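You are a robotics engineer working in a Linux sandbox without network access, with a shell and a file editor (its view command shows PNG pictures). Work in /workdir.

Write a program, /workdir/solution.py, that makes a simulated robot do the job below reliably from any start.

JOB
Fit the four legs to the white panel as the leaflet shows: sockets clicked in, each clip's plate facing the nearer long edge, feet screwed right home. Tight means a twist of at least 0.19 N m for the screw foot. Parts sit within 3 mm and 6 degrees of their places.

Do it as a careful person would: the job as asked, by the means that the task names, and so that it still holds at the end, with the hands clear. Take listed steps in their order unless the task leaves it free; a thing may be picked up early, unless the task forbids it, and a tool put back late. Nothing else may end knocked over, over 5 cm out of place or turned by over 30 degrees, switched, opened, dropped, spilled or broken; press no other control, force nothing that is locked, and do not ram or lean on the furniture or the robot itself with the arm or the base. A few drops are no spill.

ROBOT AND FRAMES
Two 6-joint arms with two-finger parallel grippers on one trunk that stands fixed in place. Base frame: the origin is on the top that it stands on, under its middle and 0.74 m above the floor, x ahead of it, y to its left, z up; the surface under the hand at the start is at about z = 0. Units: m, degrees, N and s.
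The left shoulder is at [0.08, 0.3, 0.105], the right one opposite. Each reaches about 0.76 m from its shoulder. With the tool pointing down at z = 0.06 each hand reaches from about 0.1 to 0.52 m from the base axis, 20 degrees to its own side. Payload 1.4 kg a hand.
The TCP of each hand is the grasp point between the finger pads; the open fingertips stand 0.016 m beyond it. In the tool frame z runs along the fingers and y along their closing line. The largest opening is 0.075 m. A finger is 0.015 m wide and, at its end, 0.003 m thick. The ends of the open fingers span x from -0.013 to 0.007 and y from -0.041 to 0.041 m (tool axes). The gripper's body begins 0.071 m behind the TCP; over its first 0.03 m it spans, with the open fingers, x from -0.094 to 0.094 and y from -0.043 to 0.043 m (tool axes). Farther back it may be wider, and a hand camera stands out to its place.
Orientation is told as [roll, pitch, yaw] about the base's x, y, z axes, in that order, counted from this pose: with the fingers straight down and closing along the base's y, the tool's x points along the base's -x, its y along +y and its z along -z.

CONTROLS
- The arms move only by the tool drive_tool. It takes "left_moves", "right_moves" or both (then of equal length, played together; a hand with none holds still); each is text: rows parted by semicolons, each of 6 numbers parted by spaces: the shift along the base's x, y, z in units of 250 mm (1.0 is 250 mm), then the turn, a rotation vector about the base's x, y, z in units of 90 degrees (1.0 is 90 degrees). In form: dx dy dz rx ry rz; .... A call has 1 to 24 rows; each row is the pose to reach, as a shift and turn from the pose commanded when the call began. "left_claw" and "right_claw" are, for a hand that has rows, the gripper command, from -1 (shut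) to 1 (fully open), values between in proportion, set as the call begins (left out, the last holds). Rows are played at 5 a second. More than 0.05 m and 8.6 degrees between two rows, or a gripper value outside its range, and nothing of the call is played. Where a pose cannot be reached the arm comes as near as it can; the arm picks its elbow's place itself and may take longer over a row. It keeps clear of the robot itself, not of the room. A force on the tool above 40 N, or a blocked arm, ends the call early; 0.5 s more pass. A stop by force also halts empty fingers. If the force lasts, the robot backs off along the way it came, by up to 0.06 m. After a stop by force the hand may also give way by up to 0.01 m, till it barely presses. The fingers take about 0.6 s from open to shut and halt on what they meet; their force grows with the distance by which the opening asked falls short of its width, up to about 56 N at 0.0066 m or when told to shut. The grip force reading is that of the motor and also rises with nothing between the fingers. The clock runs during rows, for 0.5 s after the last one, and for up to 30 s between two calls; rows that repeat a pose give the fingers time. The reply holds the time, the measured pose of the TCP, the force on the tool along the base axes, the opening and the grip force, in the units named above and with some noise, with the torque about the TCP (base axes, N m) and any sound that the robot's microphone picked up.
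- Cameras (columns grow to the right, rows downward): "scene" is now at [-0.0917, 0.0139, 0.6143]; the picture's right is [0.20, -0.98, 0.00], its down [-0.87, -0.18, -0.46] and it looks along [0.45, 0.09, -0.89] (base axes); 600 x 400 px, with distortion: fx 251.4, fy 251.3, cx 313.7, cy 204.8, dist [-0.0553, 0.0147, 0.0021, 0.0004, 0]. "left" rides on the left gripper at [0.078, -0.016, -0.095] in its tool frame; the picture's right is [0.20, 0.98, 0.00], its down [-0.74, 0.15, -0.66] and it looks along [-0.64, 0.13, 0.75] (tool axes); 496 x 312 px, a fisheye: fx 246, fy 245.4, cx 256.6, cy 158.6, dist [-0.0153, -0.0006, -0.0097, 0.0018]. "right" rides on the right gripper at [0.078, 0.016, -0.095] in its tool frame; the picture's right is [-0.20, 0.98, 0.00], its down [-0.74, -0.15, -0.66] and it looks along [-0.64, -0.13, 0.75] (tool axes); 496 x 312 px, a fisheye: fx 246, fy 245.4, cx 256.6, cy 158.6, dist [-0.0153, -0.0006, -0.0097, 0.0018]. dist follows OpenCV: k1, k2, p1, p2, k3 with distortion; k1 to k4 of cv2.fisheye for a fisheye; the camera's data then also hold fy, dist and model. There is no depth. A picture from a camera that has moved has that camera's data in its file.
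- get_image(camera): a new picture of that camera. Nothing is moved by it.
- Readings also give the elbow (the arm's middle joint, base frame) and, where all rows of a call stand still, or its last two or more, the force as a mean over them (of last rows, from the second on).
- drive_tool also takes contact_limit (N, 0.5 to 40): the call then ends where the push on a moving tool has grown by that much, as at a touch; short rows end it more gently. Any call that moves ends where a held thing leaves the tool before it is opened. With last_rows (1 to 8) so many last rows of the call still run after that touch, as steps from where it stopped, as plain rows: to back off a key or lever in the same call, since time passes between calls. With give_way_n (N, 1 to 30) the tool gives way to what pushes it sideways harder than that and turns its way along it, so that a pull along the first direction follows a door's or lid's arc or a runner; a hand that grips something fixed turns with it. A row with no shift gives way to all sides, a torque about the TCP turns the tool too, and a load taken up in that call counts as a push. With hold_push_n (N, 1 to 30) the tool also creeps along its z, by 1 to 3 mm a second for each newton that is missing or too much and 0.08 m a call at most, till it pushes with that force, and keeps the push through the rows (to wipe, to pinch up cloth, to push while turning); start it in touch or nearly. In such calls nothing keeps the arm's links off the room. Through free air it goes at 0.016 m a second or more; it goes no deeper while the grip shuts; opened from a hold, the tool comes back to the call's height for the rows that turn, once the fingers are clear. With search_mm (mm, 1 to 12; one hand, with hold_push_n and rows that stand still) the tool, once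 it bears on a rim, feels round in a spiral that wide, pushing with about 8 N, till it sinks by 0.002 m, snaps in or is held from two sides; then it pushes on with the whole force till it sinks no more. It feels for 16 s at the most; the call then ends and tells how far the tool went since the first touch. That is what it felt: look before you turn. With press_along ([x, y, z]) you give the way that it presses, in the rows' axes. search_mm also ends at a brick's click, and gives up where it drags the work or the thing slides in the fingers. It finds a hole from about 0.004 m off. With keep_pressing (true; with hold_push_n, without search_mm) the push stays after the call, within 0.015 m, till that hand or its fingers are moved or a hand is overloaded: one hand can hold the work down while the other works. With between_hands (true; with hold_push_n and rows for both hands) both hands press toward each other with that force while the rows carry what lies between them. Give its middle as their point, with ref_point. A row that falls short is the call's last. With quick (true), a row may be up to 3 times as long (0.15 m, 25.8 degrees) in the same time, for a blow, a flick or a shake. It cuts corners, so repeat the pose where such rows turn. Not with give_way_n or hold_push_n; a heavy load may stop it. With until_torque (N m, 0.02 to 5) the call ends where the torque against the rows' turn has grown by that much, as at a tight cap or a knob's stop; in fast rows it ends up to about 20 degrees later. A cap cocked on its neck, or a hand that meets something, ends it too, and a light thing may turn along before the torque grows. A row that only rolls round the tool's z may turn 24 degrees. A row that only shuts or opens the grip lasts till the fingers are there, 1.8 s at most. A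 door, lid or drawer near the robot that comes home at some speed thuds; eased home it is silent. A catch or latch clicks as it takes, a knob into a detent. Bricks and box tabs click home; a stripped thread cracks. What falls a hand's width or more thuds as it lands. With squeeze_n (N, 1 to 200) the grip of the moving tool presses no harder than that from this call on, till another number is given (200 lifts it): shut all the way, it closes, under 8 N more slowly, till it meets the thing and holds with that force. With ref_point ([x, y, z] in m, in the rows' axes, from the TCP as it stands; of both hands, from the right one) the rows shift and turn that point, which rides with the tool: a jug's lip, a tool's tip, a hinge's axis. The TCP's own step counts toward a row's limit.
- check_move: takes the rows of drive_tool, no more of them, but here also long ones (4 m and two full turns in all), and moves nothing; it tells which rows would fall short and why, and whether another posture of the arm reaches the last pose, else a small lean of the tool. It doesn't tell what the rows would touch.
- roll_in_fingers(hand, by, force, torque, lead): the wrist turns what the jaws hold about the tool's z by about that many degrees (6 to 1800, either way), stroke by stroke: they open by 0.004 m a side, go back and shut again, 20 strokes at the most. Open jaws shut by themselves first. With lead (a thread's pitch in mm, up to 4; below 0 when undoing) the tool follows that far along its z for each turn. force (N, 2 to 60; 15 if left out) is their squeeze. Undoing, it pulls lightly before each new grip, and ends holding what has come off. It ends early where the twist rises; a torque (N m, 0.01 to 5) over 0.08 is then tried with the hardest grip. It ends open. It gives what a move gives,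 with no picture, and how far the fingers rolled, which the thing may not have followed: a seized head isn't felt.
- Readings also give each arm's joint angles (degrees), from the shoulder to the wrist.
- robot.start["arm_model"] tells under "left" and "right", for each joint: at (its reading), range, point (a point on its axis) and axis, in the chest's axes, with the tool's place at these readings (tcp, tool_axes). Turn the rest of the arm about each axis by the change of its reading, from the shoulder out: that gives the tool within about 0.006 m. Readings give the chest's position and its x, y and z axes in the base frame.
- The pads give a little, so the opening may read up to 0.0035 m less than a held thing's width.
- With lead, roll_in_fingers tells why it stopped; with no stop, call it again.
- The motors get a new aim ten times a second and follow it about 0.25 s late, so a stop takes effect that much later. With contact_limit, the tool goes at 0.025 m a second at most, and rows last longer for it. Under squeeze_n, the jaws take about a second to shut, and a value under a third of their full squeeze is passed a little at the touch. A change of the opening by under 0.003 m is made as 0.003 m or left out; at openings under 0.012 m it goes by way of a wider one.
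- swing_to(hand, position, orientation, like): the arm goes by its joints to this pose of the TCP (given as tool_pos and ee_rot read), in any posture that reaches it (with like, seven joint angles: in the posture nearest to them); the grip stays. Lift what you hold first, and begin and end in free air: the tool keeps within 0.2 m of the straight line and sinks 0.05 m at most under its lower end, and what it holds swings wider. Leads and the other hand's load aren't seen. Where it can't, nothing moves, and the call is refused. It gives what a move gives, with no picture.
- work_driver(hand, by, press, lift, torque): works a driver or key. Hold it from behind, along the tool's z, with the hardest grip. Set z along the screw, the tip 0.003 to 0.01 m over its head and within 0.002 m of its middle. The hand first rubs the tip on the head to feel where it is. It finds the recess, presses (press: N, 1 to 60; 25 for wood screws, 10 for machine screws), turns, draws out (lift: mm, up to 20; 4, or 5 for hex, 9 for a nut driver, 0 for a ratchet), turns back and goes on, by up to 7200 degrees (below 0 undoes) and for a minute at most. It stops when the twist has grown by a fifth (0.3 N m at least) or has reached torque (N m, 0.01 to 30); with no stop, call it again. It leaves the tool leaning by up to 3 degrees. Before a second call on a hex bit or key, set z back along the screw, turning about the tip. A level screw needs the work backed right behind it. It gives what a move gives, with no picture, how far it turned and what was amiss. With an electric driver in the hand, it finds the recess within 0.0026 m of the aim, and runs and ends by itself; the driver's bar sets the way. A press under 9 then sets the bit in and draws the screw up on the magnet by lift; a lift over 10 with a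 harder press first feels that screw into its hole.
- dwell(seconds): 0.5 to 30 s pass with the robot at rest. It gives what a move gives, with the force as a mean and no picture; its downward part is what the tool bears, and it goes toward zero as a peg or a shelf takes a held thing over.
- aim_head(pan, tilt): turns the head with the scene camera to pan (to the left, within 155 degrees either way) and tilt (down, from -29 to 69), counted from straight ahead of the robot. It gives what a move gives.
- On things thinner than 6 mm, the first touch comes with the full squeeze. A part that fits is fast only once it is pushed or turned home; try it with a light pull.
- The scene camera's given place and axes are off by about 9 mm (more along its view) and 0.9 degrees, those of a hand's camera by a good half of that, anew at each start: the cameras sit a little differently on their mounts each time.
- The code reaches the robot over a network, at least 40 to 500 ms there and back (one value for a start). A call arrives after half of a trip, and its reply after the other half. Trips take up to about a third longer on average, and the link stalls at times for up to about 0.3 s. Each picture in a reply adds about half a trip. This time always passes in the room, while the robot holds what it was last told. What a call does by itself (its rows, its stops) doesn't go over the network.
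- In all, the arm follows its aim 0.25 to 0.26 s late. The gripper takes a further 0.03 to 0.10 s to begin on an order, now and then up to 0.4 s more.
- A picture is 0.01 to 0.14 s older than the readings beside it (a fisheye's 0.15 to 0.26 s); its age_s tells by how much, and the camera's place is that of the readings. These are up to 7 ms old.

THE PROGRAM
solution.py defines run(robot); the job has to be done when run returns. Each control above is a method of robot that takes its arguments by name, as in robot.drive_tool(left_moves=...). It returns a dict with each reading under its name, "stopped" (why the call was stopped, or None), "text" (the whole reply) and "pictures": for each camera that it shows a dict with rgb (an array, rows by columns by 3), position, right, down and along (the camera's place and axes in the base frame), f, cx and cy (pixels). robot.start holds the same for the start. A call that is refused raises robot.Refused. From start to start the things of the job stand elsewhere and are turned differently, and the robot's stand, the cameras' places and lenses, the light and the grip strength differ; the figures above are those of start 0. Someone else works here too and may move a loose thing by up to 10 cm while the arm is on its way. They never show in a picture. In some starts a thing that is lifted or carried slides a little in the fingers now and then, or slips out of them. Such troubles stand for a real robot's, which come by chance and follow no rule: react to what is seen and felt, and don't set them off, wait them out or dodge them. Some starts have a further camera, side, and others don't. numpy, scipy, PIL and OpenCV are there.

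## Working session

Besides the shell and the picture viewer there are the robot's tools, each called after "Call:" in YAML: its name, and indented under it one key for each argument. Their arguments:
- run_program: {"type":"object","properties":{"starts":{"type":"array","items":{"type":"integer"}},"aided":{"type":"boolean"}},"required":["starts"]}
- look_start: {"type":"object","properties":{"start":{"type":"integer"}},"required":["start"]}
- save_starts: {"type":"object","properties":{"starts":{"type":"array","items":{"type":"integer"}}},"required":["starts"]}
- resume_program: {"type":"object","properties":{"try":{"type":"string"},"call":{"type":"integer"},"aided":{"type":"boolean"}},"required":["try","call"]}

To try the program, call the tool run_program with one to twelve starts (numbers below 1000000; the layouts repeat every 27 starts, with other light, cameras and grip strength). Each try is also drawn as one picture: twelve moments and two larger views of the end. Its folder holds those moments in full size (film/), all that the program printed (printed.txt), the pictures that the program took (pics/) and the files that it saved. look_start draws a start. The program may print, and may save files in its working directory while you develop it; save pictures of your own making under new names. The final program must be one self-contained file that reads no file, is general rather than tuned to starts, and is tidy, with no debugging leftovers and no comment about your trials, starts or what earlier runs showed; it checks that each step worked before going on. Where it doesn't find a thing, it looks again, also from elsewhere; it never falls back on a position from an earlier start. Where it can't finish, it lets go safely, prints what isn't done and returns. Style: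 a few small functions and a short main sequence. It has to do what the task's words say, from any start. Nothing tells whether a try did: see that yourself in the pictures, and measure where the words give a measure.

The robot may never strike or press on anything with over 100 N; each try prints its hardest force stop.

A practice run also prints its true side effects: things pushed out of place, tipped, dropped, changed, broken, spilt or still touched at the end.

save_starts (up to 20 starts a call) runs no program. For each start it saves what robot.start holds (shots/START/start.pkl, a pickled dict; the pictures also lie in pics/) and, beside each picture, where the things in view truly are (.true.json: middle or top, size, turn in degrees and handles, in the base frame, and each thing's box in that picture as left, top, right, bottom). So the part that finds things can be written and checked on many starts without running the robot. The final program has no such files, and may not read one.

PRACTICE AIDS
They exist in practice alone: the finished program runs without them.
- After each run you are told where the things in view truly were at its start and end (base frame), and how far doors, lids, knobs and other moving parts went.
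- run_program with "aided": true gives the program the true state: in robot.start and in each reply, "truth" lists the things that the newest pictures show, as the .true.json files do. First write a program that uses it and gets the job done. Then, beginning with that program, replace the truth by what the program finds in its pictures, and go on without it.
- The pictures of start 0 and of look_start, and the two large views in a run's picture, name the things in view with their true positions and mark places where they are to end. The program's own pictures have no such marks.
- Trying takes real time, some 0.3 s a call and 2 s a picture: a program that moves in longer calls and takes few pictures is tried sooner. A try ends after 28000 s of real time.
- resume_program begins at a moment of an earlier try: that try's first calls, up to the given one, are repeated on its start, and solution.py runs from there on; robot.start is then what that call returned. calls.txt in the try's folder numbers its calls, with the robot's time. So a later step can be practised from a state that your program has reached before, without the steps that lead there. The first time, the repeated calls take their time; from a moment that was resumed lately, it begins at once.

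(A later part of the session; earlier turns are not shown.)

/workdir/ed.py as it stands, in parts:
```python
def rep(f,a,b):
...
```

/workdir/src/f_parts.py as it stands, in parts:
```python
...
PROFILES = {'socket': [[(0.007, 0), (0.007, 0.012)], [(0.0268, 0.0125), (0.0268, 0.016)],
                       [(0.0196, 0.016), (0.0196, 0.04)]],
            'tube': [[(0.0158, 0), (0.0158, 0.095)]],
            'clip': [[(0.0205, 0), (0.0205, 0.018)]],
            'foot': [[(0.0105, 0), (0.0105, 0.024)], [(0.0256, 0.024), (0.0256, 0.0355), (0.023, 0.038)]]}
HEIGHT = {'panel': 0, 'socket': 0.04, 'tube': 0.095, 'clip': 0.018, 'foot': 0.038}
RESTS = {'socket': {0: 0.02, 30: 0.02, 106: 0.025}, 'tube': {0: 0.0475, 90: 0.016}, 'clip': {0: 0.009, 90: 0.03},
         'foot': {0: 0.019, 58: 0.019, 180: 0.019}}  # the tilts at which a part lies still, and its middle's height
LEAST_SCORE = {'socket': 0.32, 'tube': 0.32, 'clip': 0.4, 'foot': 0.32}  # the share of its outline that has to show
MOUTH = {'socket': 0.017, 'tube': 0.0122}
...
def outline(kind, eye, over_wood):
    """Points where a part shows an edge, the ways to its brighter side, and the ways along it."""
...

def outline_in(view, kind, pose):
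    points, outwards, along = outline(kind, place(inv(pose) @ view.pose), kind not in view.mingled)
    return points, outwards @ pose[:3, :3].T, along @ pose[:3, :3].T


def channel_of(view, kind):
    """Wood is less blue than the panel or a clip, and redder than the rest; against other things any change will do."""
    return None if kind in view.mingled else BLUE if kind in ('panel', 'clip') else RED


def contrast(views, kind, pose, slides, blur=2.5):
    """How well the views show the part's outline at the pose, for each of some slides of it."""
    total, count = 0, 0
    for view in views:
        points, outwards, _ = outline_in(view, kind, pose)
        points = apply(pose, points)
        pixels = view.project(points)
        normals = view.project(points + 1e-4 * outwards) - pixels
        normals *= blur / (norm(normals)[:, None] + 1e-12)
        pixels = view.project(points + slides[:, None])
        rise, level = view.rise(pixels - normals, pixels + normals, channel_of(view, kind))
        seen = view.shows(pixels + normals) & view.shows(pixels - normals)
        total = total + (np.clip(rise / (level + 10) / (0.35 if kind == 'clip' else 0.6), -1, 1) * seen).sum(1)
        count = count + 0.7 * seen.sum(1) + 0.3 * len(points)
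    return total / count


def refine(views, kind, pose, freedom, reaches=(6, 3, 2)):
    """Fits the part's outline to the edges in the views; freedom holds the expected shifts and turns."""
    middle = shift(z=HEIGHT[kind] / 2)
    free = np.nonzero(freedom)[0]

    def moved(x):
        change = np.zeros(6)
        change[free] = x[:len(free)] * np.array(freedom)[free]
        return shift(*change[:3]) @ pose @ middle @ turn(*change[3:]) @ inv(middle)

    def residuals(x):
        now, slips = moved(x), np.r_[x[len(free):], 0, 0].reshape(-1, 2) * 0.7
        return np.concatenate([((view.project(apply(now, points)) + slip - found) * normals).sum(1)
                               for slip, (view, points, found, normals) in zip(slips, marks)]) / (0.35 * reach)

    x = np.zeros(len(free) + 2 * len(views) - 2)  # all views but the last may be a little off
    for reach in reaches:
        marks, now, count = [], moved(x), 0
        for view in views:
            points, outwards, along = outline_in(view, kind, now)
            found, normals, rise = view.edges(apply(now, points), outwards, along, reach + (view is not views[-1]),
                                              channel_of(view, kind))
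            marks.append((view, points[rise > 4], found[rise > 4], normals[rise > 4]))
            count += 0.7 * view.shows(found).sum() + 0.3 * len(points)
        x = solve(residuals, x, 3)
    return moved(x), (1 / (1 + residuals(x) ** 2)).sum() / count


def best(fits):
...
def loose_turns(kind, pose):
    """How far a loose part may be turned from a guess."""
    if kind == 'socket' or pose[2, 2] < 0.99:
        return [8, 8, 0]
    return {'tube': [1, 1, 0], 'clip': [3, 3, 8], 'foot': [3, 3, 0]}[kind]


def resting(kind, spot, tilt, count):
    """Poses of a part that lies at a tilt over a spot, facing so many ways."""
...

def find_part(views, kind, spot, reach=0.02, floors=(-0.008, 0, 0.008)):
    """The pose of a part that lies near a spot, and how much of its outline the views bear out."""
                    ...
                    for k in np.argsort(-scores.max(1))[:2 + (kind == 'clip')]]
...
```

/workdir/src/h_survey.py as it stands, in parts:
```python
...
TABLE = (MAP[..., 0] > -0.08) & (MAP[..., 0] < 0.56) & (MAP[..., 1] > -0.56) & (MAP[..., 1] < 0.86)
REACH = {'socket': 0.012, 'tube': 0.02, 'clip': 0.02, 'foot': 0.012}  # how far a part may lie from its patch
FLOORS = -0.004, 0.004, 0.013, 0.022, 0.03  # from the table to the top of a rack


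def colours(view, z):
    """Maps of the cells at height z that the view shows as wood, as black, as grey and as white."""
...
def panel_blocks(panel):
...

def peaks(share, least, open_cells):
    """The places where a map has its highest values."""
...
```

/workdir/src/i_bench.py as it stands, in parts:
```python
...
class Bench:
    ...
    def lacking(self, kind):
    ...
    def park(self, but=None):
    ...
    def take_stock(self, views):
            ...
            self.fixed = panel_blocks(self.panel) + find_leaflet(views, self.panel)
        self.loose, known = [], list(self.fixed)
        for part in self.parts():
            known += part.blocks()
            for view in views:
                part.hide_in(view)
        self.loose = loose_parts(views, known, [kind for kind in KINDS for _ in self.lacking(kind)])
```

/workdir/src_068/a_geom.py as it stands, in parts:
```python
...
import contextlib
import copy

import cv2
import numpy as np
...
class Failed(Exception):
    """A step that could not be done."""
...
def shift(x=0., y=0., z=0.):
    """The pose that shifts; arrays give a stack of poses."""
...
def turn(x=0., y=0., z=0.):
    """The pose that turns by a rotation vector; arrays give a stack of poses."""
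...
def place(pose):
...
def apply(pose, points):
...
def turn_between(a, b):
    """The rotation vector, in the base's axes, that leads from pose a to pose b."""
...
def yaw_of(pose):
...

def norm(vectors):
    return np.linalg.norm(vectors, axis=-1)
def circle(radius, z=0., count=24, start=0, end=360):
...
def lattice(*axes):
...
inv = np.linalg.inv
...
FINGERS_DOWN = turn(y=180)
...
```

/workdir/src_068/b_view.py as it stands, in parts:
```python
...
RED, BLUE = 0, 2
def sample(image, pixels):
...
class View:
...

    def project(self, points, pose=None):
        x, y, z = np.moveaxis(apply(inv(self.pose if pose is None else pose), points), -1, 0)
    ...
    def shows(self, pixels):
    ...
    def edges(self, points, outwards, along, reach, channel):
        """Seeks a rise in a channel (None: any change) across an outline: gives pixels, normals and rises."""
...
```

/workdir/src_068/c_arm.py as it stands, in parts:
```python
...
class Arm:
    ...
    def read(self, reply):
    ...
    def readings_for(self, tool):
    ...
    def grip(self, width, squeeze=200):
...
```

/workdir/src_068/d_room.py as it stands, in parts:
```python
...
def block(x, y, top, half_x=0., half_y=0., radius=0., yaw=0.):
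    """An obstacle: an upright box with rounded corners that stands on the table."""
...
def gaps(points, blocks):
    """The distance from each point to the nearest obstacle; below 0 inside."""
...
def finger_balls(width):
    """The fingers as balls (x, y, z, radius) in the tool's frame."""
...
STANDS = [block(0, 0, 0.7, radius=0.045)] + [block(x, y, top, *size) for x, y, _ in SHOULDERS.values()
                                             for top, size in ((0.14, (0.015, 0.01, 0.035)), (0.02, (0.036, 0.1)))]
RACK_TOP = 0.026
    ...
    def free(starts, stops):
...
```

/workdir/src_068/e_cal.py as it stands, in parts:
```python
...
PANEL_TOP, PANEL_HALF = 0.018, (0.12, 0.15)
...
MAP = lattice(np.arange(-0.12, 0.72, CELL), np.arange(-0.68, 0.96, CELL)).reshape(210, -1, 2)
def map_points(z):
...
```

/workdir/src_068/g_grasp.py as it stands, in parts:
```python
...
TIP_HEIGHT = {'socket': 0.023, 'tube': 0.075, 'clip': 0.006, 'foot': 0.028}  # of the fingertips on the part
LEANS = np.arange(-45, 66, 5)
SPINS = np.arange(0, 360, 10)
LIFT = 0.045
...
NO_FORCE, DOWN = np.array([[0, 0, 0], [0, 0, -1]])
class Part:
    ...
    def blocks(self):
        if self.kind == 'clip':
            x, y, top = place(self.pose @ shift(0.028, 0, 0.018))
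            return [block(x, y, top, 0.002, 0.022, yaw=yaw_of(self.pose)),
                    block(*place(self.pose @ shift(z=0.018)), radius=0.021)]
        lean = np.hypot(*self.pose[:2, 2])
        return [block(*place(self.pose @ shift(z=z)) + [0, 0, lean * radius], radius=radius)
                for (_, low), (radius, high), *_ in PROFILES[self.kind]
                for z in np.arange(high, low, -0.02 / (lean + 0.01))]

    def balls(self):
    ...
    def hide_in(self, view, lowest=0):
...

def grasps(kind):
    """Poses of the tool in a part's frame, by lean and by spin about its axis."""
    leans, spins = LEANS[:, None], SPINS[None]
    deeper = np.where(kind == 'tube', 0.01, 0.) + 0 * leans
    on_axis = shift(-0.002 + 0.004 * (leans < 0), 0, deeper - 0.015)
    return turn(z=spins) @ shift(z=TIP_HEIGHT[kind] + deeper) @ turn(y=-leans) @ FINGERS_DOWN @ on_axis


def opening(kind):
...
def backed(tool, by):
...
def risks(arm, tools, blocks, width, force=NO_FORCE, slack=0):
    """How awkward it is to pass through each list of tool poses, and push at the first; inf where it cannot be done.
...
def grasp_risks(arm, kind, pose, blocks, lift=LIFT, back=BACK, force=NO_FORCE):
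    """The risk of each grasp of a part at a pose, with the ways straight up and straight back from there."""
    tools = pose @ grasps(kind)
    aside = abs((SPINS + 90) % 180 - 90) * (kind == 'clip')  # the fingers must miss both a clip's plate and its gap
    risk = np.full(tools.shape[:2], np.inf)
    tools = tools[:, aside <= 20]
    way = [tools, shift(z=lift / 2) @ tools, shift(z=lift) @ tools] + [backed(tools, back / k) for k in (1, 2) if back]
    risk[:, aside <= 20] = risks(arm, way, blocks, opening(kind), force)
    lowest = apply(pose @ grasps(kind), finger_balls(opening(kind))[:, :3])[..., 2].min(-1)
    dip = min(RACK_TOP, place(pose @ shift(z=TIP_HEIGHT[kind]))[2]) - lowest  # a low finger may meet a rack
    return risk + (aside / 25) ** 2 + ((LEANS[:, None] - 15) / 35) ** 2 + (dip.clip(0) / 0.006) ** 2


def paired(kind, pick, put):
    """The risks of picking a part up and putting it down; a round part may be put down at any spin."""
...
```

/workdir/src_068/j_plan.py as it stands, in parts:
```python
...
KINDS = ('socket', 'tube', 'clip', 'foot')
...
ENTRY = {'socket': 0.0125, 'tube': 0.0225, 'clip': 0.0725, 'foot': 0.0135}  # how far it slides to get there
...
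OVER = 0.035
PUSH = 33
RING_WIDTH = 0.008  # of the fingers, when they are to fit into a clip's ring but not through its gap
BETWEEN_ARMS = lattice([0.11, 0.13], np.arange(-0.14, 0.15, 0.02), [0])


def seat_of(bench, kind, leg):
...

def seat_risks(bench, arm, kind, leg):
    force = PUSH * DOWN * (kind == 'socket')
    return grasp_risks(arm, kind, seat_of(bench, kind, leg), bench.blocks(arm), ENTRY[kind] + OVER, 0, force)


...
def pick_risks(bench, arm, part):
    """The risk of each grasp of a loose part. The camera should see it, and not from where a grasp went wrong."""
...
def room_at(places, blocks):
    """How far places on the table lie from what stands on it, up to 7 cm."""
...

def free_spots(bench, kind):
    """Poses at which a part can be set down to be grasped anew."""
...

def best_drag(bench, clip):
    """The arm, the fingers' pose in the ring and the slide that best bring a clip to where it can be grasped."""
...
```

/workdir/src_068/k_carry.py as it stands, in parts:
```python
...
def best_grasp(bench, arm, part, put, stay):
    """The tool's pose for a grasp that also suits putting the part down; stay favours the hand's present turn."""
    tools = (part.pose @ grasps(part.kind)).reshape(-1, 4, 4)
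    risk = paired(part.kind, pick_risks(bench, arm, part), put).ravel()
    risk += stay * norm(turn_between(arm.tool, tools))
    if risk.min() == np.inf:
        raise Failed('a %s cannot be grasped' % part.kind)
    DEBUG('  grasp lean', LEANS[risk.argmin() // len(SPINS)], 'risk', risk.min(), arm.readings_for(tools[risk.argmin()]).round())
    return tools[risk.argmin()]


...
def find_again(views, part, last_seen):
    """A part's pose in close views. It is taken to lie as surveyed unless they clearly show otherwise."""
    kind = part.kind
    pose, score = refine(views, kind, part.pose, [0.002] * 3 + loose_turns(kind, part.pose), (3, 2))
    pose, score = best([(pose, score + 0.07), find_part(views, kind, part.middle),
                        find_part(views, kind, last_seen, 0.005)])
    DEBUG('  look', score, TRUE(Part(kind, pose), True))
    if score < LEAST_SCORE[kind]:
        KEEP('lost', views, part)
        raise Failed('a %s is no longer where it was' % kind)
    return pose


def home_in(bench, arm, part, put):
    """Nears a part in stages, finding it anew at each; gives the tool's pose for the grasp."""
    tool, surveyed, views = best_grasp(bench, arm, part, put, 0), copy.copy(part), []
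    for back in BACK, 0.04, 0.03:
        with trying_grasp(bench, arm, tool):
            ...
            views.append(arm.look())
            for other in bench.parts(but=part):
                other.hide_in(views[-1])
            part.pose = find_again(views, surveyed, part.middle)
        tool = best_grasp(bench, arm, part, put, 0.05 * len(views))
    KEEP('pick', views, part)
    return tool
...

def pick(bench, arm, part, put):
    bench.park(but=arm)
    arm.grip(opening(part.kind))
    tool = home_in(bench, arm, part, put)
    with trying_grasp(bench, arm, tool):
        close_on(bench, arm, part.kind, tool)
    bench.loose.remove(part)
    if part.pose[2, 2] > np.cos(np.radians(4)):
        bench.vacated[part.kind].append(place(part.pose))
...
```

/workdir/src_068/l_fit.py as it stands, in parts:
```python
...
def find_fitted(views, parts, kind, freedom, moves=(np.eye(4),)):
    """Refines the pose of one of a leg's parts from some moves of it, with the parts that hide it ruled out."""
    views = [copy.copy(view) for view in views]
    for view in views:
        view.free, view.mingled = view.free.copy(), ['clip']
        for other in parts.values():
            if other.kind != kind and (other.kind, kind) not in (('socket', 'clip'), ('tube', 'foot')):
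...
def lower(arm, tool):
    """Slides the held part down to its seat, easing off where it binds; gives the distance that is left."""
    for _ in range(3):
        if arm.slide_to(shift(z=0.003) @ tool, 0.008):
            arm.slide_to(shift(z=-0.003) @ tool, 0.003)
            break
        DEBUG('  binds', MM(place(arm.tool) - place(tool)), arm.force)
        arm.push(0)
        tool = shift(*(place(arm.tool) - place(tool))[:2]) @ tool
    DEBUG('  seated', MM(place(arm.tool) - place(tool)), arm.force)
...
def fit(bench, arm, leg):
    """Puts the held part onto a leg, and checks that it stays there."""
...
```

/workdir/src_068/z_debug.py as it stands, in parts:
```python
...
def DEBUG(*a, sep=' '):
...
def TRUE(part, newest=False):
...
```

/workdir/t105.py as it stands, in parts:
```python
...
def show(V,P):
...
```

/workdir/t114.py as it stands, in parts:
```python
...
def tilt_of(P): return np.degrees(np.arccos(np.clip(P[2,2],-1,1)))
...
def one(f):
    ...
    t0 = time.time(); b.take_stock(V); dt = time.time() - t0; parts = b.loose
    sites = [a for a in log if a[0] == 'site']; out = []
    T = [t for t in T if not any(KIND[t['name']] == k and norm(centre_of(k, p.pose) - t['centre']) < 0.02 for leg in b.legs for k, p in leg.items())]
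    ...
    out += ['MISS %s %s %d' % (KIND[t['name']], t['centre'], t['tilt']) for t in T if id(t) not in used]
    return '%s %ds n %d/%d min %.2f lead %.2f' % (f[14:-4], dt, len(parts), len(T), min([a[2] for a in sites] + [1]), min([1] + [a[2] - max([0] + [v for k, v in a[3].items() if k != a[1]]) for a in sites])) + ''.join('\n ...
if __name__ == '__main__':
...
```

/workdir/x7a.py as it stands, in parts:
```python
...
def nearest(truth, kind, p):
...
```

View /workdir/v/g.png

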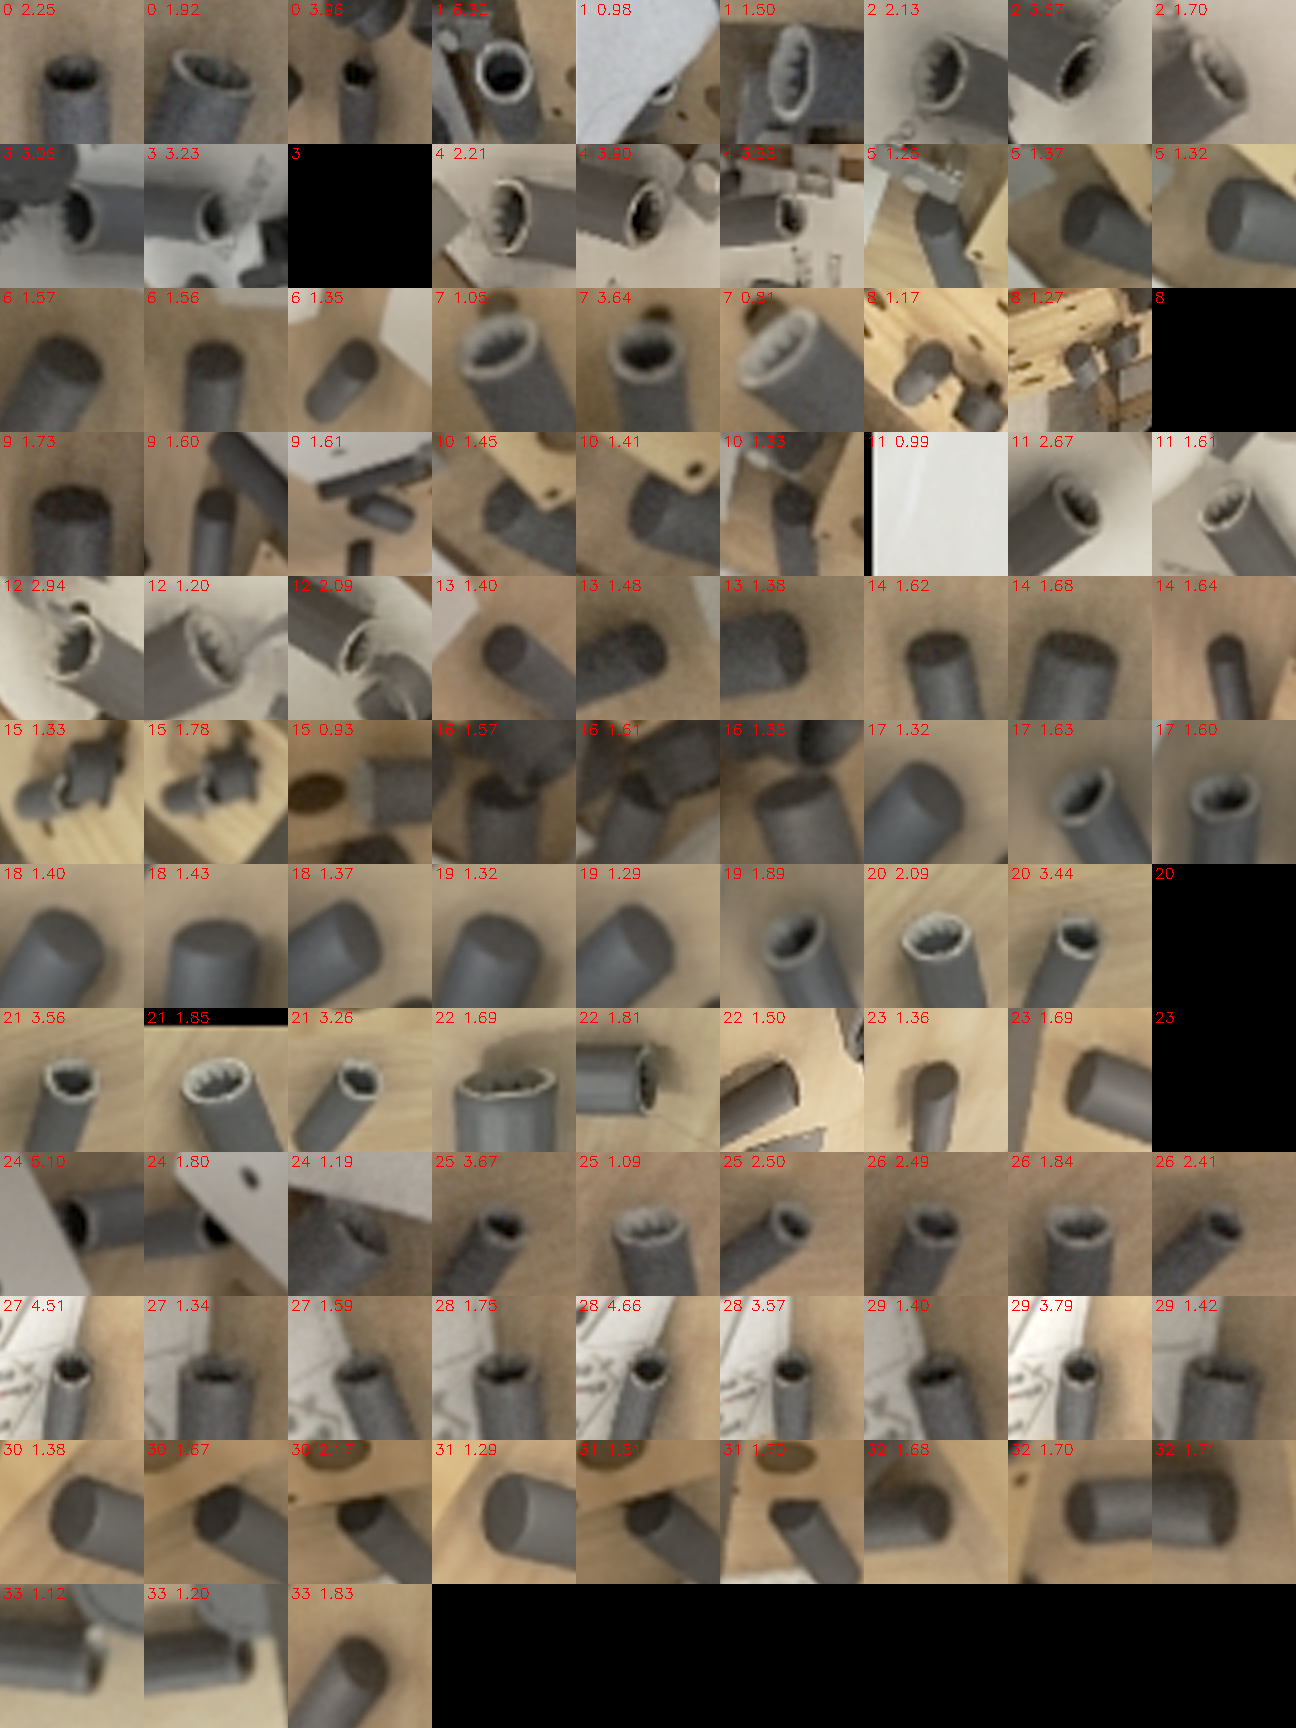

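```bash
cd /workdir && cat > e1.py <<'E'
from ed import rep
# ---- parts
rep('f', """         'foot': {0: 0.019, 58: 0.019, 180: 0.019}}  # the tilts at which a part lies still, and its middle's height
""", """         'foot': {0: 0.019, 58: 0.019, 95: 0.027, 180: 0.019}}  # the tilts at which it lies, and its middle's height
""")
rep('f', """def outline_in(view, kind, pose):
    points, outwards, along = outline(kind, place(inv(pose) @ view.pose), kind not in view.mingled)
    return points, outwards @ pose[:3, :3].T, along @ pose[:3, :3].T


def channel_of(view, kind):
    \"\"\"Wood is less blue than the panel or a clip, and redder than the rest; against other things any change will do.\"\"\"
    return None if kind in view.mingled else BLUE if kind in ('panel', 'clip') else RED
""", """def outline_in(view, kind, pose):
    \"\"\"A part's outline in a view, and the channel that shows it. Wood is less blue than the panel or a clip, and
    redder than the rest; against other things any change will do.\"\"\"
    mingled = kind in view.mingled or kind == 'clip' and tilt_of(pose) > 45
    points, outwards, along = outline(kind, place(inv(pose) @ view.pose), not mingled)
    channel = None if mingled else BLUE if kind in ('panel', 'clip') else RED
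    return points, outwards @ pose[:3, :3].T, along @ pose[:3, :3].T, channel
""")
rep('f', "points, outwards, _ = outline_in(view, kind, pose)", "points, outwards, _, channel = outline_in(view, kind, pose)")
rep('f', "view.rise(pixels - normals, pixels + normals, channel_of(view, kind))", "view.rise(pixels - normals, pixels + normals, channel)")
rep('f', """            points, outwards, along = outline_in(view, kind, now)
            found, normals, rise = view.edges(apply(now, points), outwards, along, reach + (view is not views[-1]),
                                              channel_of(view, kind))
""", """            points, *ways, channel = outline_in(view, kind, now)
            found, normals, rise = view.edges(apply(now, points), *ways, reach + (view is not views[-1]), channel)
""")
rep('f', "    if kind == 'socket' or pose[2, 2] < 0.99:", "    if kind == 'socket' or tilt_of(pose) > 8:")
s = open('src/f_parts.py').read()
s = s[:s.index('def find_part')] + '''def find_part(views, kind, spot, reach, floors, tilts):
    """The pose of a part that lies near a spot, and how much of its outline the views bear out."""
    steps = np.arange(-reach, reach + 1e-6, 0.0025 if kind == 'clip' else 0.004)
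    slides, guesses = lattice(steps, steps, floors), []
    for tilt in tilts:
        poses = resting(kind, [*spot[:2], 0], tilt, 30 if kind == 'clip' else min(tilt, 90) // 4)
        scores = np.array([contrast(views, kind, pose, slides) for pose in poses])
        guesses += [(scores[k].max(), shift(*slides[scores[k].argmax()]) @ poses[k], 0.03 * (tilt > 60))
                    for k in np.argsort(-scores.max(1))[:2 + (kind == 'clip')]]
    fits = [(refine(views, kind, pose, [0.005] * 3 + loose_turns(kind, pose), (5, 4, 3, 2)), doubt)
            for _, pose, doubt in sorted(guesses, key=lambda guess: -guess[0])[:4]]
    return best((pose, score - doubt) for (pose, score), doubt in fits)


'''
open('src/f_parts.py', 'w').write(s)
rep('a', """def norm(vectors):""", """def tilt_of(pose):
    return np.degrees(np.arccos(pose[..., 2, 2].clip(-1, 1)))


def norm(vectors):""")

# ---- survey
s = open('src/h_survey.py').read()
s = s[:s.index('def peaks')] + '''def peaks(share, least, thorough):
    """The places where a map has its highest values; a thorough search also takes those on the slopes."""
    share, places = share * (thorough | (share == ndimage.maximum_filter(share, 13))), []
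    while share.max() > least and len(places) < 24:
        places.append(MAP.reshape(-1, 2)[share.argmax()])
        share[norm(MAP - places[-1]) < 0.025] = 0
    return places


def best_views(views, point):
    """The three views that show most of a point's surroundings from nearest."""
    def worth(view):
        return view.shows(view.project(circle(0.025) + point)).mean() ** 2 / norm(place(view.pose) - point)

    return sorted(views, key=worth)[-3:]


def likely_parts(views, known, kinds, thorough):
    """Parts of some kinds fitted to the black and the grey patches, each with its score."""
    sites, open_cells = [], TABLE & (gaps(map_points(RACK_TOP + 0.001), known + STANDS).reshape(TABLE.shape) > 0.008)
    for z in (0.02, 0.04) if thorough else [0.035]:
        wood, black, grey, white = sum(colours(view, z) for view in views)
        share = open_cells * cv2.GaussianBlur(black / (black + 2 * wood + white + 0.5), (0, 0), 2)
        sites += [(kind, spot, 0.02 if kind == 'tube' else 0.012, FLOORS, RESTS[kind])
                  for kind in kinds if kind != 'clip' for spot in peaks(share, 0.4, thorough)]
    for z in ([0, RACK_TOP] + [PANEL_TOP] * thorough) * ('clip' in kinds):
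        wood, black, grey, white = sum(colours(view, z + 0.013) for view in views)
        share = open_cells * cv2.GaussianBlur(grey / (grey + black + wood + white + 0.5), (0, 0), 4)
        sites += [('clip', spot, 0.02, [z], [tilt]) for spot in peaks(share, 0.1, thorough)
                  for tilt in (RESTS['clip'] if thorough else [0])]
    fits = [(kind, *find_part(best_views(views, [*spot, 0.025]), kind, spot, *where)) for kind, spot, *where in sites]
    return [(Part(kind, pose), score) for kind, pose, score in fits
            if score > LEAST_SCORE[kind] and gaps(Part(kind, pose).middle, known + STANDS) > 0]


def shared_out(fits, wanted):
    """Shares the wanted kinds out among the things that were found, since some kinds look much alike."""
    things = {}
    for part, score in sorted(fits, key=lambda fit: -fit[1]):
        spot = [*part.middle[:2], 0.015]
        thing = next((other for other in things if gaps(spot, other.blocks()) < 0.01), part)
        things.setdefault(thing, {}).setdefault(part.kind, (part, score))
    fits = [[thing.get(kind, (None, 0)) for kind in wanted] for thing in things.values()]
    scores = np.reshape([score for row in fits for _, score in row], (len(fits), len(wanted)))
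    DEBUG('shared')
    for r, c in zip(*linear_sum_assignment(-scores)):  # DEBUG
        if fits[r][c][0]: DEBUG('site', wanted[c], fits[r][c][1], {k: round(float(v[1]), 2) for k, v in list(things.values())[r].items()}, TRUE(fits[r][c][0]))  # DEBUG
    return [fits[row][column] for row, column in zip(*linear_sum_assignment(-scores)) if scores[row, column]]


def rule_out(parts, views):
    """Rules parts out in the views; gives them as obstacles."""
    for part in parts:
        for view in views:
            part.hide_in(view)
    return [each for part in parts for each in part.blocks()]


def loose_parts(views, known, wanted):
    """The wanted parts, as far as they show. Kinds that are not plain to see are sought once more, thoroughly."""
    fits = likely_parts(views, known, KINDS, False)
    plain = [part for part, score in shared_out(fits, wanted) if score > 0.5]
    kinds = [kind for kind in KINDS if sum(part.kind == kind for part in plain) < wanted.count(kind)]
    if kinds:
        rest = [view.twin() for view in views]
        fits += likely_parts(rest, known + rule_out(plain, rest), kinds, True)
    return [part for part, _ in shared_out(fits, wanted)]


def openness(views, pose):
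    """How far a tube's upper end looks like the open one, with a pale ring round a dark bore."""
    disc, total = np.vstack([circle(radius, HEIGHT['tube'], 12) for radius in (0.004, 0.008, 0.012)]), 0
    for view in views:
        eye = place(inv(pose) @ view.pose) - disc.mean(0)
        facing = eye[2] / norm(eye)
        if facing > 0.3 and view.shows(view.project(apply(pose, disc))).all():
            seen, score = refine([view], 'tube', pose, [0.003] * 3 + [2, 2, 0], (3, 2))
            blue = sample(view.rgb[..., BLUE], view.project(apply(seen, disc)))
            total += (score > 0.45) * facing / norm(eye) ** 2 * (blue.std() / (blue.mean() + 5) - 0.45 * facing)
    return total


'''
s = s.replace("""REACH = {'socket': 0.012, 'tube': 0.02, 'clip': 0.02, 'foot': 0.012}  # how far a part may lie from its patch
""", "").replace("""FLOORS = -0.004, 0.004, 0.013, 0.022, 0.03  # from the table to the top of a rack
""", """FLOORS = -0.004, 0.004, 0.013, 0.022, 0.03  # from the table to the top of a rack
END_OVER_END = shift(z=HEIGHT['tube']) @ turn(x=180)
""")
open('src/h_survey.py', 'w').write(s)
rep('b', """    def project(self, points, pose=None):""", """    def twin(self):
        \"\"\"A copy in which more can be ruled out.\"\"\"
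        view = copy.copy(self)
        view.free = self.free.copy()
        return view

    def project(self, points, pose=None):""")
rep('l', """    views = [copy.copy(view) for view in views]
    for view in views:
        view.free, view.mingled = view.free.copy(), ['clip']
""", """    views = [view.twin() for view in views]
    for view in views:
        view.mingled = ['clip']
""")
rep('i', """        self.loose, known = [], list(self.fixed)
        for part in self.parts():
            known += part.blocks()
            for view in views:
                part.hide_in(view)
        self.loose = loose_parts(views, known, [kind for kind in KINDS for _ in self.lacking(kind)])
""", """        self.loose = []
        known = self.fixed + rule_out(self.parts(), views)
        self.loose = loose_parts(views, known, [kind for kind in KINDS for _ in self.lacking(kind)])
        for part in self.loose:
            if part.kind == 'tube' and tilt_of(part.pose) > 45:
                DEBUG('ends', openness(views, part.pose), openness(views, part.pose @ END_OVER_END))
                part.pose = max(part.pose, part.pose @ END_OVER_END, key=lambda pose: openness(views, pose))
""")

# ---- grasps
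rep('g', """LEANS = np.arange(-45, 66, 5)
""", """DEEPER = {'socket': 0.008, 'tube': 0.01, 'clip': 0.003, 'foot': 0.003}  # past its axis, when taken from the side
LEANS = np.arange(-175, 181, 5)
LEAN_RANGE = {'socket': (-70, 110), 'tube': (-180, 180), 'clip': (-95, 95), 'foot': (-180, 180)}
""")
rep('g', """        if self.kind == 'clip':
            x, y, top = place(self.pose @ shift(0.028, 0, 0.018))
            return [block(x, y, top, 0.002, 0.022, yaw=yaw_of(self.pose)),
                    block(*place(self.pose @ shift(z=0.018)), radius=0.021)]
        lean = np.hypot(*self.pose[:2, 2])
        return [block(*place(self.pose @ shift(z=z)) + [0, 0, lean * radius], radius=radius)
                for (_, low), (radius, high), *_ in PROFILES[self.kind]
                for z in np.arange(high, low, -0.02 / (lean + 0.01))]
""", """        lean, lying = np.hypot(*self.pose[:2, 2]), tilt_of(self.pose) > 40
        plate = block(*place(self.pose @ shift(0.028, 0, 0.018)), 0.002, 0.022, yaw=yaw_of(self.pose))
        return [block(*place(self.pose @ shift(z=z)) + [0, 0, lean * radius], radius=radius)
                for (_, low), (radius, high), *_ in PROFILES[self.kind]
                for z in np.linspace(high, low, 1 + lying * (1 + int(high / 0.03)))] + [plate] * (self.kind == 'clip')
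""")
rep('g', """    leans, spins = LEANS[:, None], SPINS[None]
    deeper = np.where(kind == 'tube', 0.01, 0.) + 0 * leans
    on_axis = shift(-0.002 + 0.004 * (leans < 0), 0, deeper - 0.015)
    return turn(z=spins) @ shift(z=TIP_HEIGHT[kind] + deeper) @ turn(y=-leans) @ FINGERS_DOWN @ on_axis
""", """    leans, tube = LEANS[:, None], kind == 'tube'
    deeper = DEEPER[kind] * (tube | (abs(leans) > 65))
    height = np.where(tube & (abs(leans) > 90), 0, TIP_HEIGHT[kind]) + deeper  # a tube is taken by its nearer end
    on_axis = shift(-0.002 + 0.004 * (leans < 0), 0, deeper - 0.015)
    return turn(z=SPINS) @ shift(z=height) @ turn(y=-leans) @ FINGERS_DOWN @ on_axis
""")
rep('g', """    tools = pose @ grasps(kind)
    aside = abs((SPINS + 90) % 180 - 90) * (kind == 'clip')  # the fingers must miss both a clip's plate and its gap
    risk = np.full(tools.shape[:2], np.inf)
    tools = tools[:, aside <= 20]
    way = [tools, shift(z=lift / 2) @ tools, shift(z=lift) @ tools] + [backed(tools, back / k) for k in (1, 2) if back]
    risk[:, aside <= 20] = risks(arm, way, blocks, opening(kind), force)
    lowest = apply(pose @ grasps(kind), finger_balls(opening(kind))[:, :3])[..., 2].min(-1)
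    dip = min(RACK_TOP, place(pose @ shift(z=TIP_HEIGHT[kind]))[2]) - lowest  # a low finger may meet a rack
    return risk + (aside / 25) ** 2 + ((LEANS[:, None] - 15) / 35) ** 2 + (dip.clip(0) / 0.006) ** 2
""", """    tools, leans = pose @ grasps(kind), LEANS[:, None]
    aside = abs((SPINS + 90) % 180 - 90) * (kind == 'clip')  # the fingers must miss both a clip's plate and its gap
    usable = (aside <= 20) & (leans == leans.clip(*LEAN_RANGE[kind])) & (tilt_of(tools) > 112)
    risk, tools = np.full(usable.shape, np.inf), tools[usable]
    way = [tools, shift(z=lift / 2) @ tools, shift(z=lift) @ tools] + [backed(tools, back / k) for k in (1, 2) if back]
    lowest = apply(tools, finger_balls(opening(kind))[:, :3])[..., 2].min(-1)
    dip = min(RACK_TOP, place(pose @ shift(z=TIP_HEIGHT[kind]))[2]) - lowest  # a low finger may meet a rack
    risk[usable] = risks(arm, way, blocks, opening(kind), force) + (dip.clip(0) / 0.006) ** 2
    return risk + (aside / 25) ** 2 + ((leans.clip(-60, 90) - 15) / 35) ** 2
""")
rep('g', "def grasps(kind):", "@functools.lru_cache()\ndef grasps(kind):")
rep('a', "import copy\n", "import copy\nimport functools\n")

# ---- planner
rep('j', """BETWEEN_ARMS = lattice([0.11, 0.13], np.arange(-0.14, 0.15, 0.02), [0])
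""", """BETWEEN_ARMS = lattice([0.11, 0.13], np.arange(-0.14, 0.15, 0.02), [0])
MID_PANEL = lattice([-0.055, 0, 0.055], [-0.03, 0, 0.03], [0])
""")
rep('j', """def seat_risks(bench, arm, kind, leg):
    force = PUSH * DOWN * (kind == 'socket')
    return grasp_risks(arm, kind, seat_of(bench, kind, leg), bench.blocks(arm), ENTRY[kind] + OVER, 0, force)
""", """def seat_risks(bench, arm, kind, leg, blocks):
    force = PUSH * DOWN * (kind == 'socket')
    risk = grasp_risks(arm, kind, seat_of(bench, kind, leg), blocks, ENTRY[kind] + OVER, 0, force)
    risk[(LEANS > 50) & (kind == 'tube')] = np.inf  # the camera would not see the socket
    return risk
""")
s = open('src/j_plan.py').read()
a, b = s.index('def free_spots'), s.index('def best_drag')
s = s[:a] + '''def spots_among(bench, kind, places, tilts=(0,)):
    """Poses, at up to three of some places, at which a part can be set down to be grasped anew."""
    spots, floor = [], places[:, 2].max(initial=0) + 0.001
    blocks = [each for each in bench.blocks(bench.arms[0]) + STANDS[:1] if each[2] > floor]
    for spot in places[np.argsort(abs(places[:, 1]) / 10 - room_at(places, blocks))]:
        if len(spots) < 3 and room_at(spot, blocks) > 0.04 and all(norm(spot - other) > 0.05 for other in spots):
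            spots.append(spot)
    return [pose for tilt in tilts for spot in spots for pose in resting(kind, spot, tilt, 12)
            if room_at(apply(pose, [[0, 0, 0], [0, 0, HEIGHT[kind]]]), blocks).min() > 0.025]


def upright_spots(bench, kind):
    return spots_among(bench, kind, BETWEEN_ARMS) + spots_among(bench, kind, np.reshape(bench.vacated[kind], (-1, 3)))


def other_spots(bench, kind):
    """Lying poses, and poses on the panel, for a part that cannot be stood up at once."""
    on_panel = spots_among(bench, kind, apply(bench.panel, MID_PANEL), RESTS[kind])
    return sorted(on_panel + spots_among(bench, kind, BETWEEN_ARMS, list(RESTS[kind])[1:]), key=tilt_of)


def next_move(bench, kind):
    """The safest way to get a part to a leg that lacks it: the arm, the part, the risks of putting it down,
    and either the leg or a spot where it has to be set down on the way. None where there is no way."""
    parts = [part for part in bench.loose if part.kind == kind]
    parts = [part for part in parts if room_at(part.middle, panel_blocks(bench.panel)) < 0][:1] or parts
    blocks = {arm: bench.blocks(arm, parts[0] if len(parts) == 1 else None) for arm in bench.arms}
    picks = [(arm, part, pick_risks(bench, arm, part)) for arm in bench.arms for part in parts]
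    puts = [(arm, seat_risks(bench, arm, kind, leg, blocks[arm]), leg, None)
            for arm in bench.arms for leg in bench.lacking(kind)]
    for spots, enough in ([], 5), (upright_spots(bench, kind), 20), (other_spots(bench, kind) if parts else [], 0):
        for spot in spots:
            there = {arm: grasp_risks(arm, kind, spot, blocks[arm]) for arm in bench.arms}
            onward = 3 + min(paired(kind, there[arm], put).min() for arm, put, *_ in puts)
            puts += [(arm, there[arm] + onward, None, spot) for arm in bench.arms]
        moves = [(paired(kind, pick, put).min(), arm, part, put, *where)
                 for arm, part, pick in picks for putting, put, *where in puts if putting is arm]
        risk, *move = min(moves, key=lambda move: move[0], default=[np.inf])
        if risk <= enough:
            break
    if risk < np.inf: DEBUG('move', kind, 'leg', move[3], 'risk', risk, move[0].side, move[1].middle, 'direct' if move[4] is None else (place(move[4]), move[4][:3, 2].round(1)))  # DEBUG
    return move if risk < np.inf else None


''' + s[b:]
open('src/j_plan.py', 'w').write(s)
rep('y', "free_spots(bench, kind)", "upright_spots(bench, kind)")

# ---- picking
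rep('k', """    \"\"\"The tool's pose for a grasp that also suits putting the part down; stay favours the hand's present turn.\"\"\"
    tools = (part.pose @ grasps(part.kind)).reshape(-1, 4, 4)
    risk = paired(part.kind, pick_risks(bench, arm, part), put).ravel()
    risk += stay * norm(turn_between(arm.tool, tools))
    if risk.min() == np.inf:
        raise Failed('a %s cannot be grasped' % part.kind)
    DEBUG('  grasp lean', LEANS[risk.argmin() // len(SPINS)], 'risk', risk.min(), arm.readings_for(tools[risk.argmin()]).round())
    return tools[risk.argmin()]
""", """    \"\"\"The tool's pose for a grasp that also suits putting the part down, and its risk; stay favours the hand's
    present turn.\"\"\"
    tools = (part.pose @ grasps(part.kind)).reshape(-1, 4, 4)
    risk = paired(part.kind, pick_risks(bench, arm, part), put).ravel()
    chosen = np.argmin(risk + stay * norm(turn_between(arm.tool, tools)))
    DEBUG('  grasp lean', LEANS[chosen // len(SPINS)], 'risk', risk[chosen], arm.readings_for(tools[chosen]).round())
    return tools[chosen], risk[chosen]
""")
rep('k', """    kind = part.kind
    pose, score = refine(views, kind, part.pose, [0.002] * 3 + loose_turns(kind, part.pose), (3, 2))
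    pose, score = best([(pose, score + 0.07), find_part(views, kind, part.middle),
                        find_part(views, kind, last_seen, 0.005)])
""", """    kind, fits = part.kind, []
    pose, score = refine(views, kind, part.pose, [0.002] * 3 + loose_turns(kind, part.pose), (3, 2))
    tilt = min(RESTS[kind], key=lambda tilt: abs(tilt - tilt_of(part.pose)))
    for middle, reach in (part.middle, 0.02), (last_seen, 0.005):
        ways = ([middle[2] - RESTS[kind][tilt]], [tilt]) if kind == 'clip' else (FLOORS, RESTS[kind])
        fits.append(find_part(views, kind, middle, reach, *ways))
    pose, score = best([(pose, score + 0.07)] + fits)
""")
rep('k', """        raise Failed('a %s is no longer where it was' % kind)
    return pose
""", """        raise Failed('a %s is no longer where it was' % kind)
    return pose @ END_OVER_END if kind == 'tube' and pose[:3, 2] @ part.pose[:3, 2] < -0.5 else pose
""")
rep('k', """    \"\"\"Nears a part in stages, finding it anew at each; gives the tool's pose for the grasp.\"\"\"
    tool, surveyed, views = best_grasp(bench, arm, part, put, 0), copy.copy(part), []
""", """    \"\"\"Nears a part in stages, finding it anew at each; gives the tool's pose for the grasp, or None where the part
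    lies so that the move has to be planned anew.\"\"\"
    (tool, planned), surveyed, views = best_grasp(bench, arm, part, put, 0), copy.copy(part), []
""")
rep('k', """            for other in bench.parts(but=part):
                other.hide_in(views[-1])
""", """            rule_out(bench.parts(but=part), views[-1:])
""")
rep('k', """        tool = best_grasp(bench, arm, part, put, 0.05 * len(views))
""", """        tool, risk = best_grasp(bench, arm, part, put, 0.05 * len(views))
        if risk > planned + 10:
            return None
""")
rep('k', """def pick(bench, arm, part, put):
    bench.park(but=arm)
    arm.grip(opening(part.kind))
    tool = home_in(bench, arm, part, put)
    with""", """def pick(bench, arm, part, tool):
    with""")
rep('k', """    (tool, planned), surveyed""", """    bench.park(but=arm)
    arm.grip(opening(part.kind))
    (tool, planned), surveyed""")
rep('k', "    if part.pose[2, 2] > np.cos(np.radians(4)):", "    if tilt_of(part.pose) < 4:")
rep('l', """    for _ in range(3):
        move = next_move(bench, kind)
        if move is None:
            break
        arm, part, put, leg, spot = move
        pick(bench, arm, part, put)
""", """    for _ in range(7):
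        move = next_move(bench, kind)
        if move is None:
            break
        arm, part, put, leg, spot = move
        tool = home_in(bench, arm, part, put)
        if tool is None:
            continue
        pick(bench, arm, part, tool)
""")
E
python e1.py && sed -i "s/sites = \[a for a in log if a\[0\] == 'site'\]; out = \[\]/k = max(i for i, a in enumerate(log) if a[0] == 'shared'); sites = [a for a in log[k:] if a[0] == 'site']; out = ['ends %.1f %.1f' % a[1:] for a in log if a[0] == 'ends' and len(sys.argv) > 2]; first = [a for a in log[:k] if a[0] == 'site']/; s/def tilt_of(P).*//" t114.py && sed -i "s/return '%s %ds n %d\/%d min %.2f lead %.2f' % (f\[14:-4\], dt,/return '%s %ds first %d min %.2f; n %d\/%d min %.2f lead %.2f' % (f[14:-4], dt, len(first), min([a[2] for a in first] + [1]),/" t114.py && ./mk.sh && time OMP_NUM_THREADS=1 timeout 570 python t114.py 'runs/071_start4[12][4589]/survey_[4-9]*.pkl' 2>&1 | cut -c1-170
```

```text
071_start415/survey_551 144s first 15 min 0.37; n 16/16 min 0.41 lead 0.03
    BAD  foot 0.41 at [ 0.338 -0.074  0.016] off [ 1. -1. -2.] tilt 43/60 foot {'foot': 0.41, 'tube': 0.36}
071_start418/survey_584 138s first 15 min 0.61; n 15/16 min 0.61 lead 0.17
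    MISS clip [0.364, 0.277, 0.027] 0
071_start419/survey_580 92s first 14 min 0.33; n 15/16 min 0.58 lead 0.14
    MISS foot [0.44, -0.085, 0.019] 180
071_start424/survey_568 135s first 13 min 0.34; n 16/16 min 0.40 lead 0.02
    BAD  socket 0.40 at [0.359 0.652 0.04 ] off [-1.  2. -3.] tilt 110/133 socket {'socket': 0.4, 'foot': 0.38, 'tube': 0.37}
/workdir/runs/071_start425/survey_596.pkl no truth
real	4m40.760s
user	8m14.069s
sys	0m10.694s
```

```bash
cd /workdir && python t113.py "(t['centre'][:2]==[0.364,0.277] or t['centre'][:2]==[0.44,-0.085] or t['centre'][:2]==[0.293,0.181])" && cat t111.py | head -30
```

```text
from rb import *
os.chdir('/tmp')
b = rebuilt('070_start454'); print(place(b.panel), sorted(b.pics)[:60])
V = views_between(b, 315, 396)
b.fixed = panel_blocks(b.panel) + find_leaflet(V, b.panel)
for l in 1, 2, 3: b.legs[l]['socket'] = Part('socket', seat_of(b, 'socket', l))
b.loose = loose_parts(V, b.fixed, [k for k in KINDS for _ in b.lacking(k)])
for p in b.loose: print(p.kind, p.middle.round(3), p.pose[:3, 2].round(2))
for p in b.loose:
    if p.kind == 'socket':
        r = pick_risks(b, b.arms[0], p); print(r.min(1).round(1))
for a in b.arms: print(seat_risks(b, a, 'socket', 0).min(1).round(1))
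```

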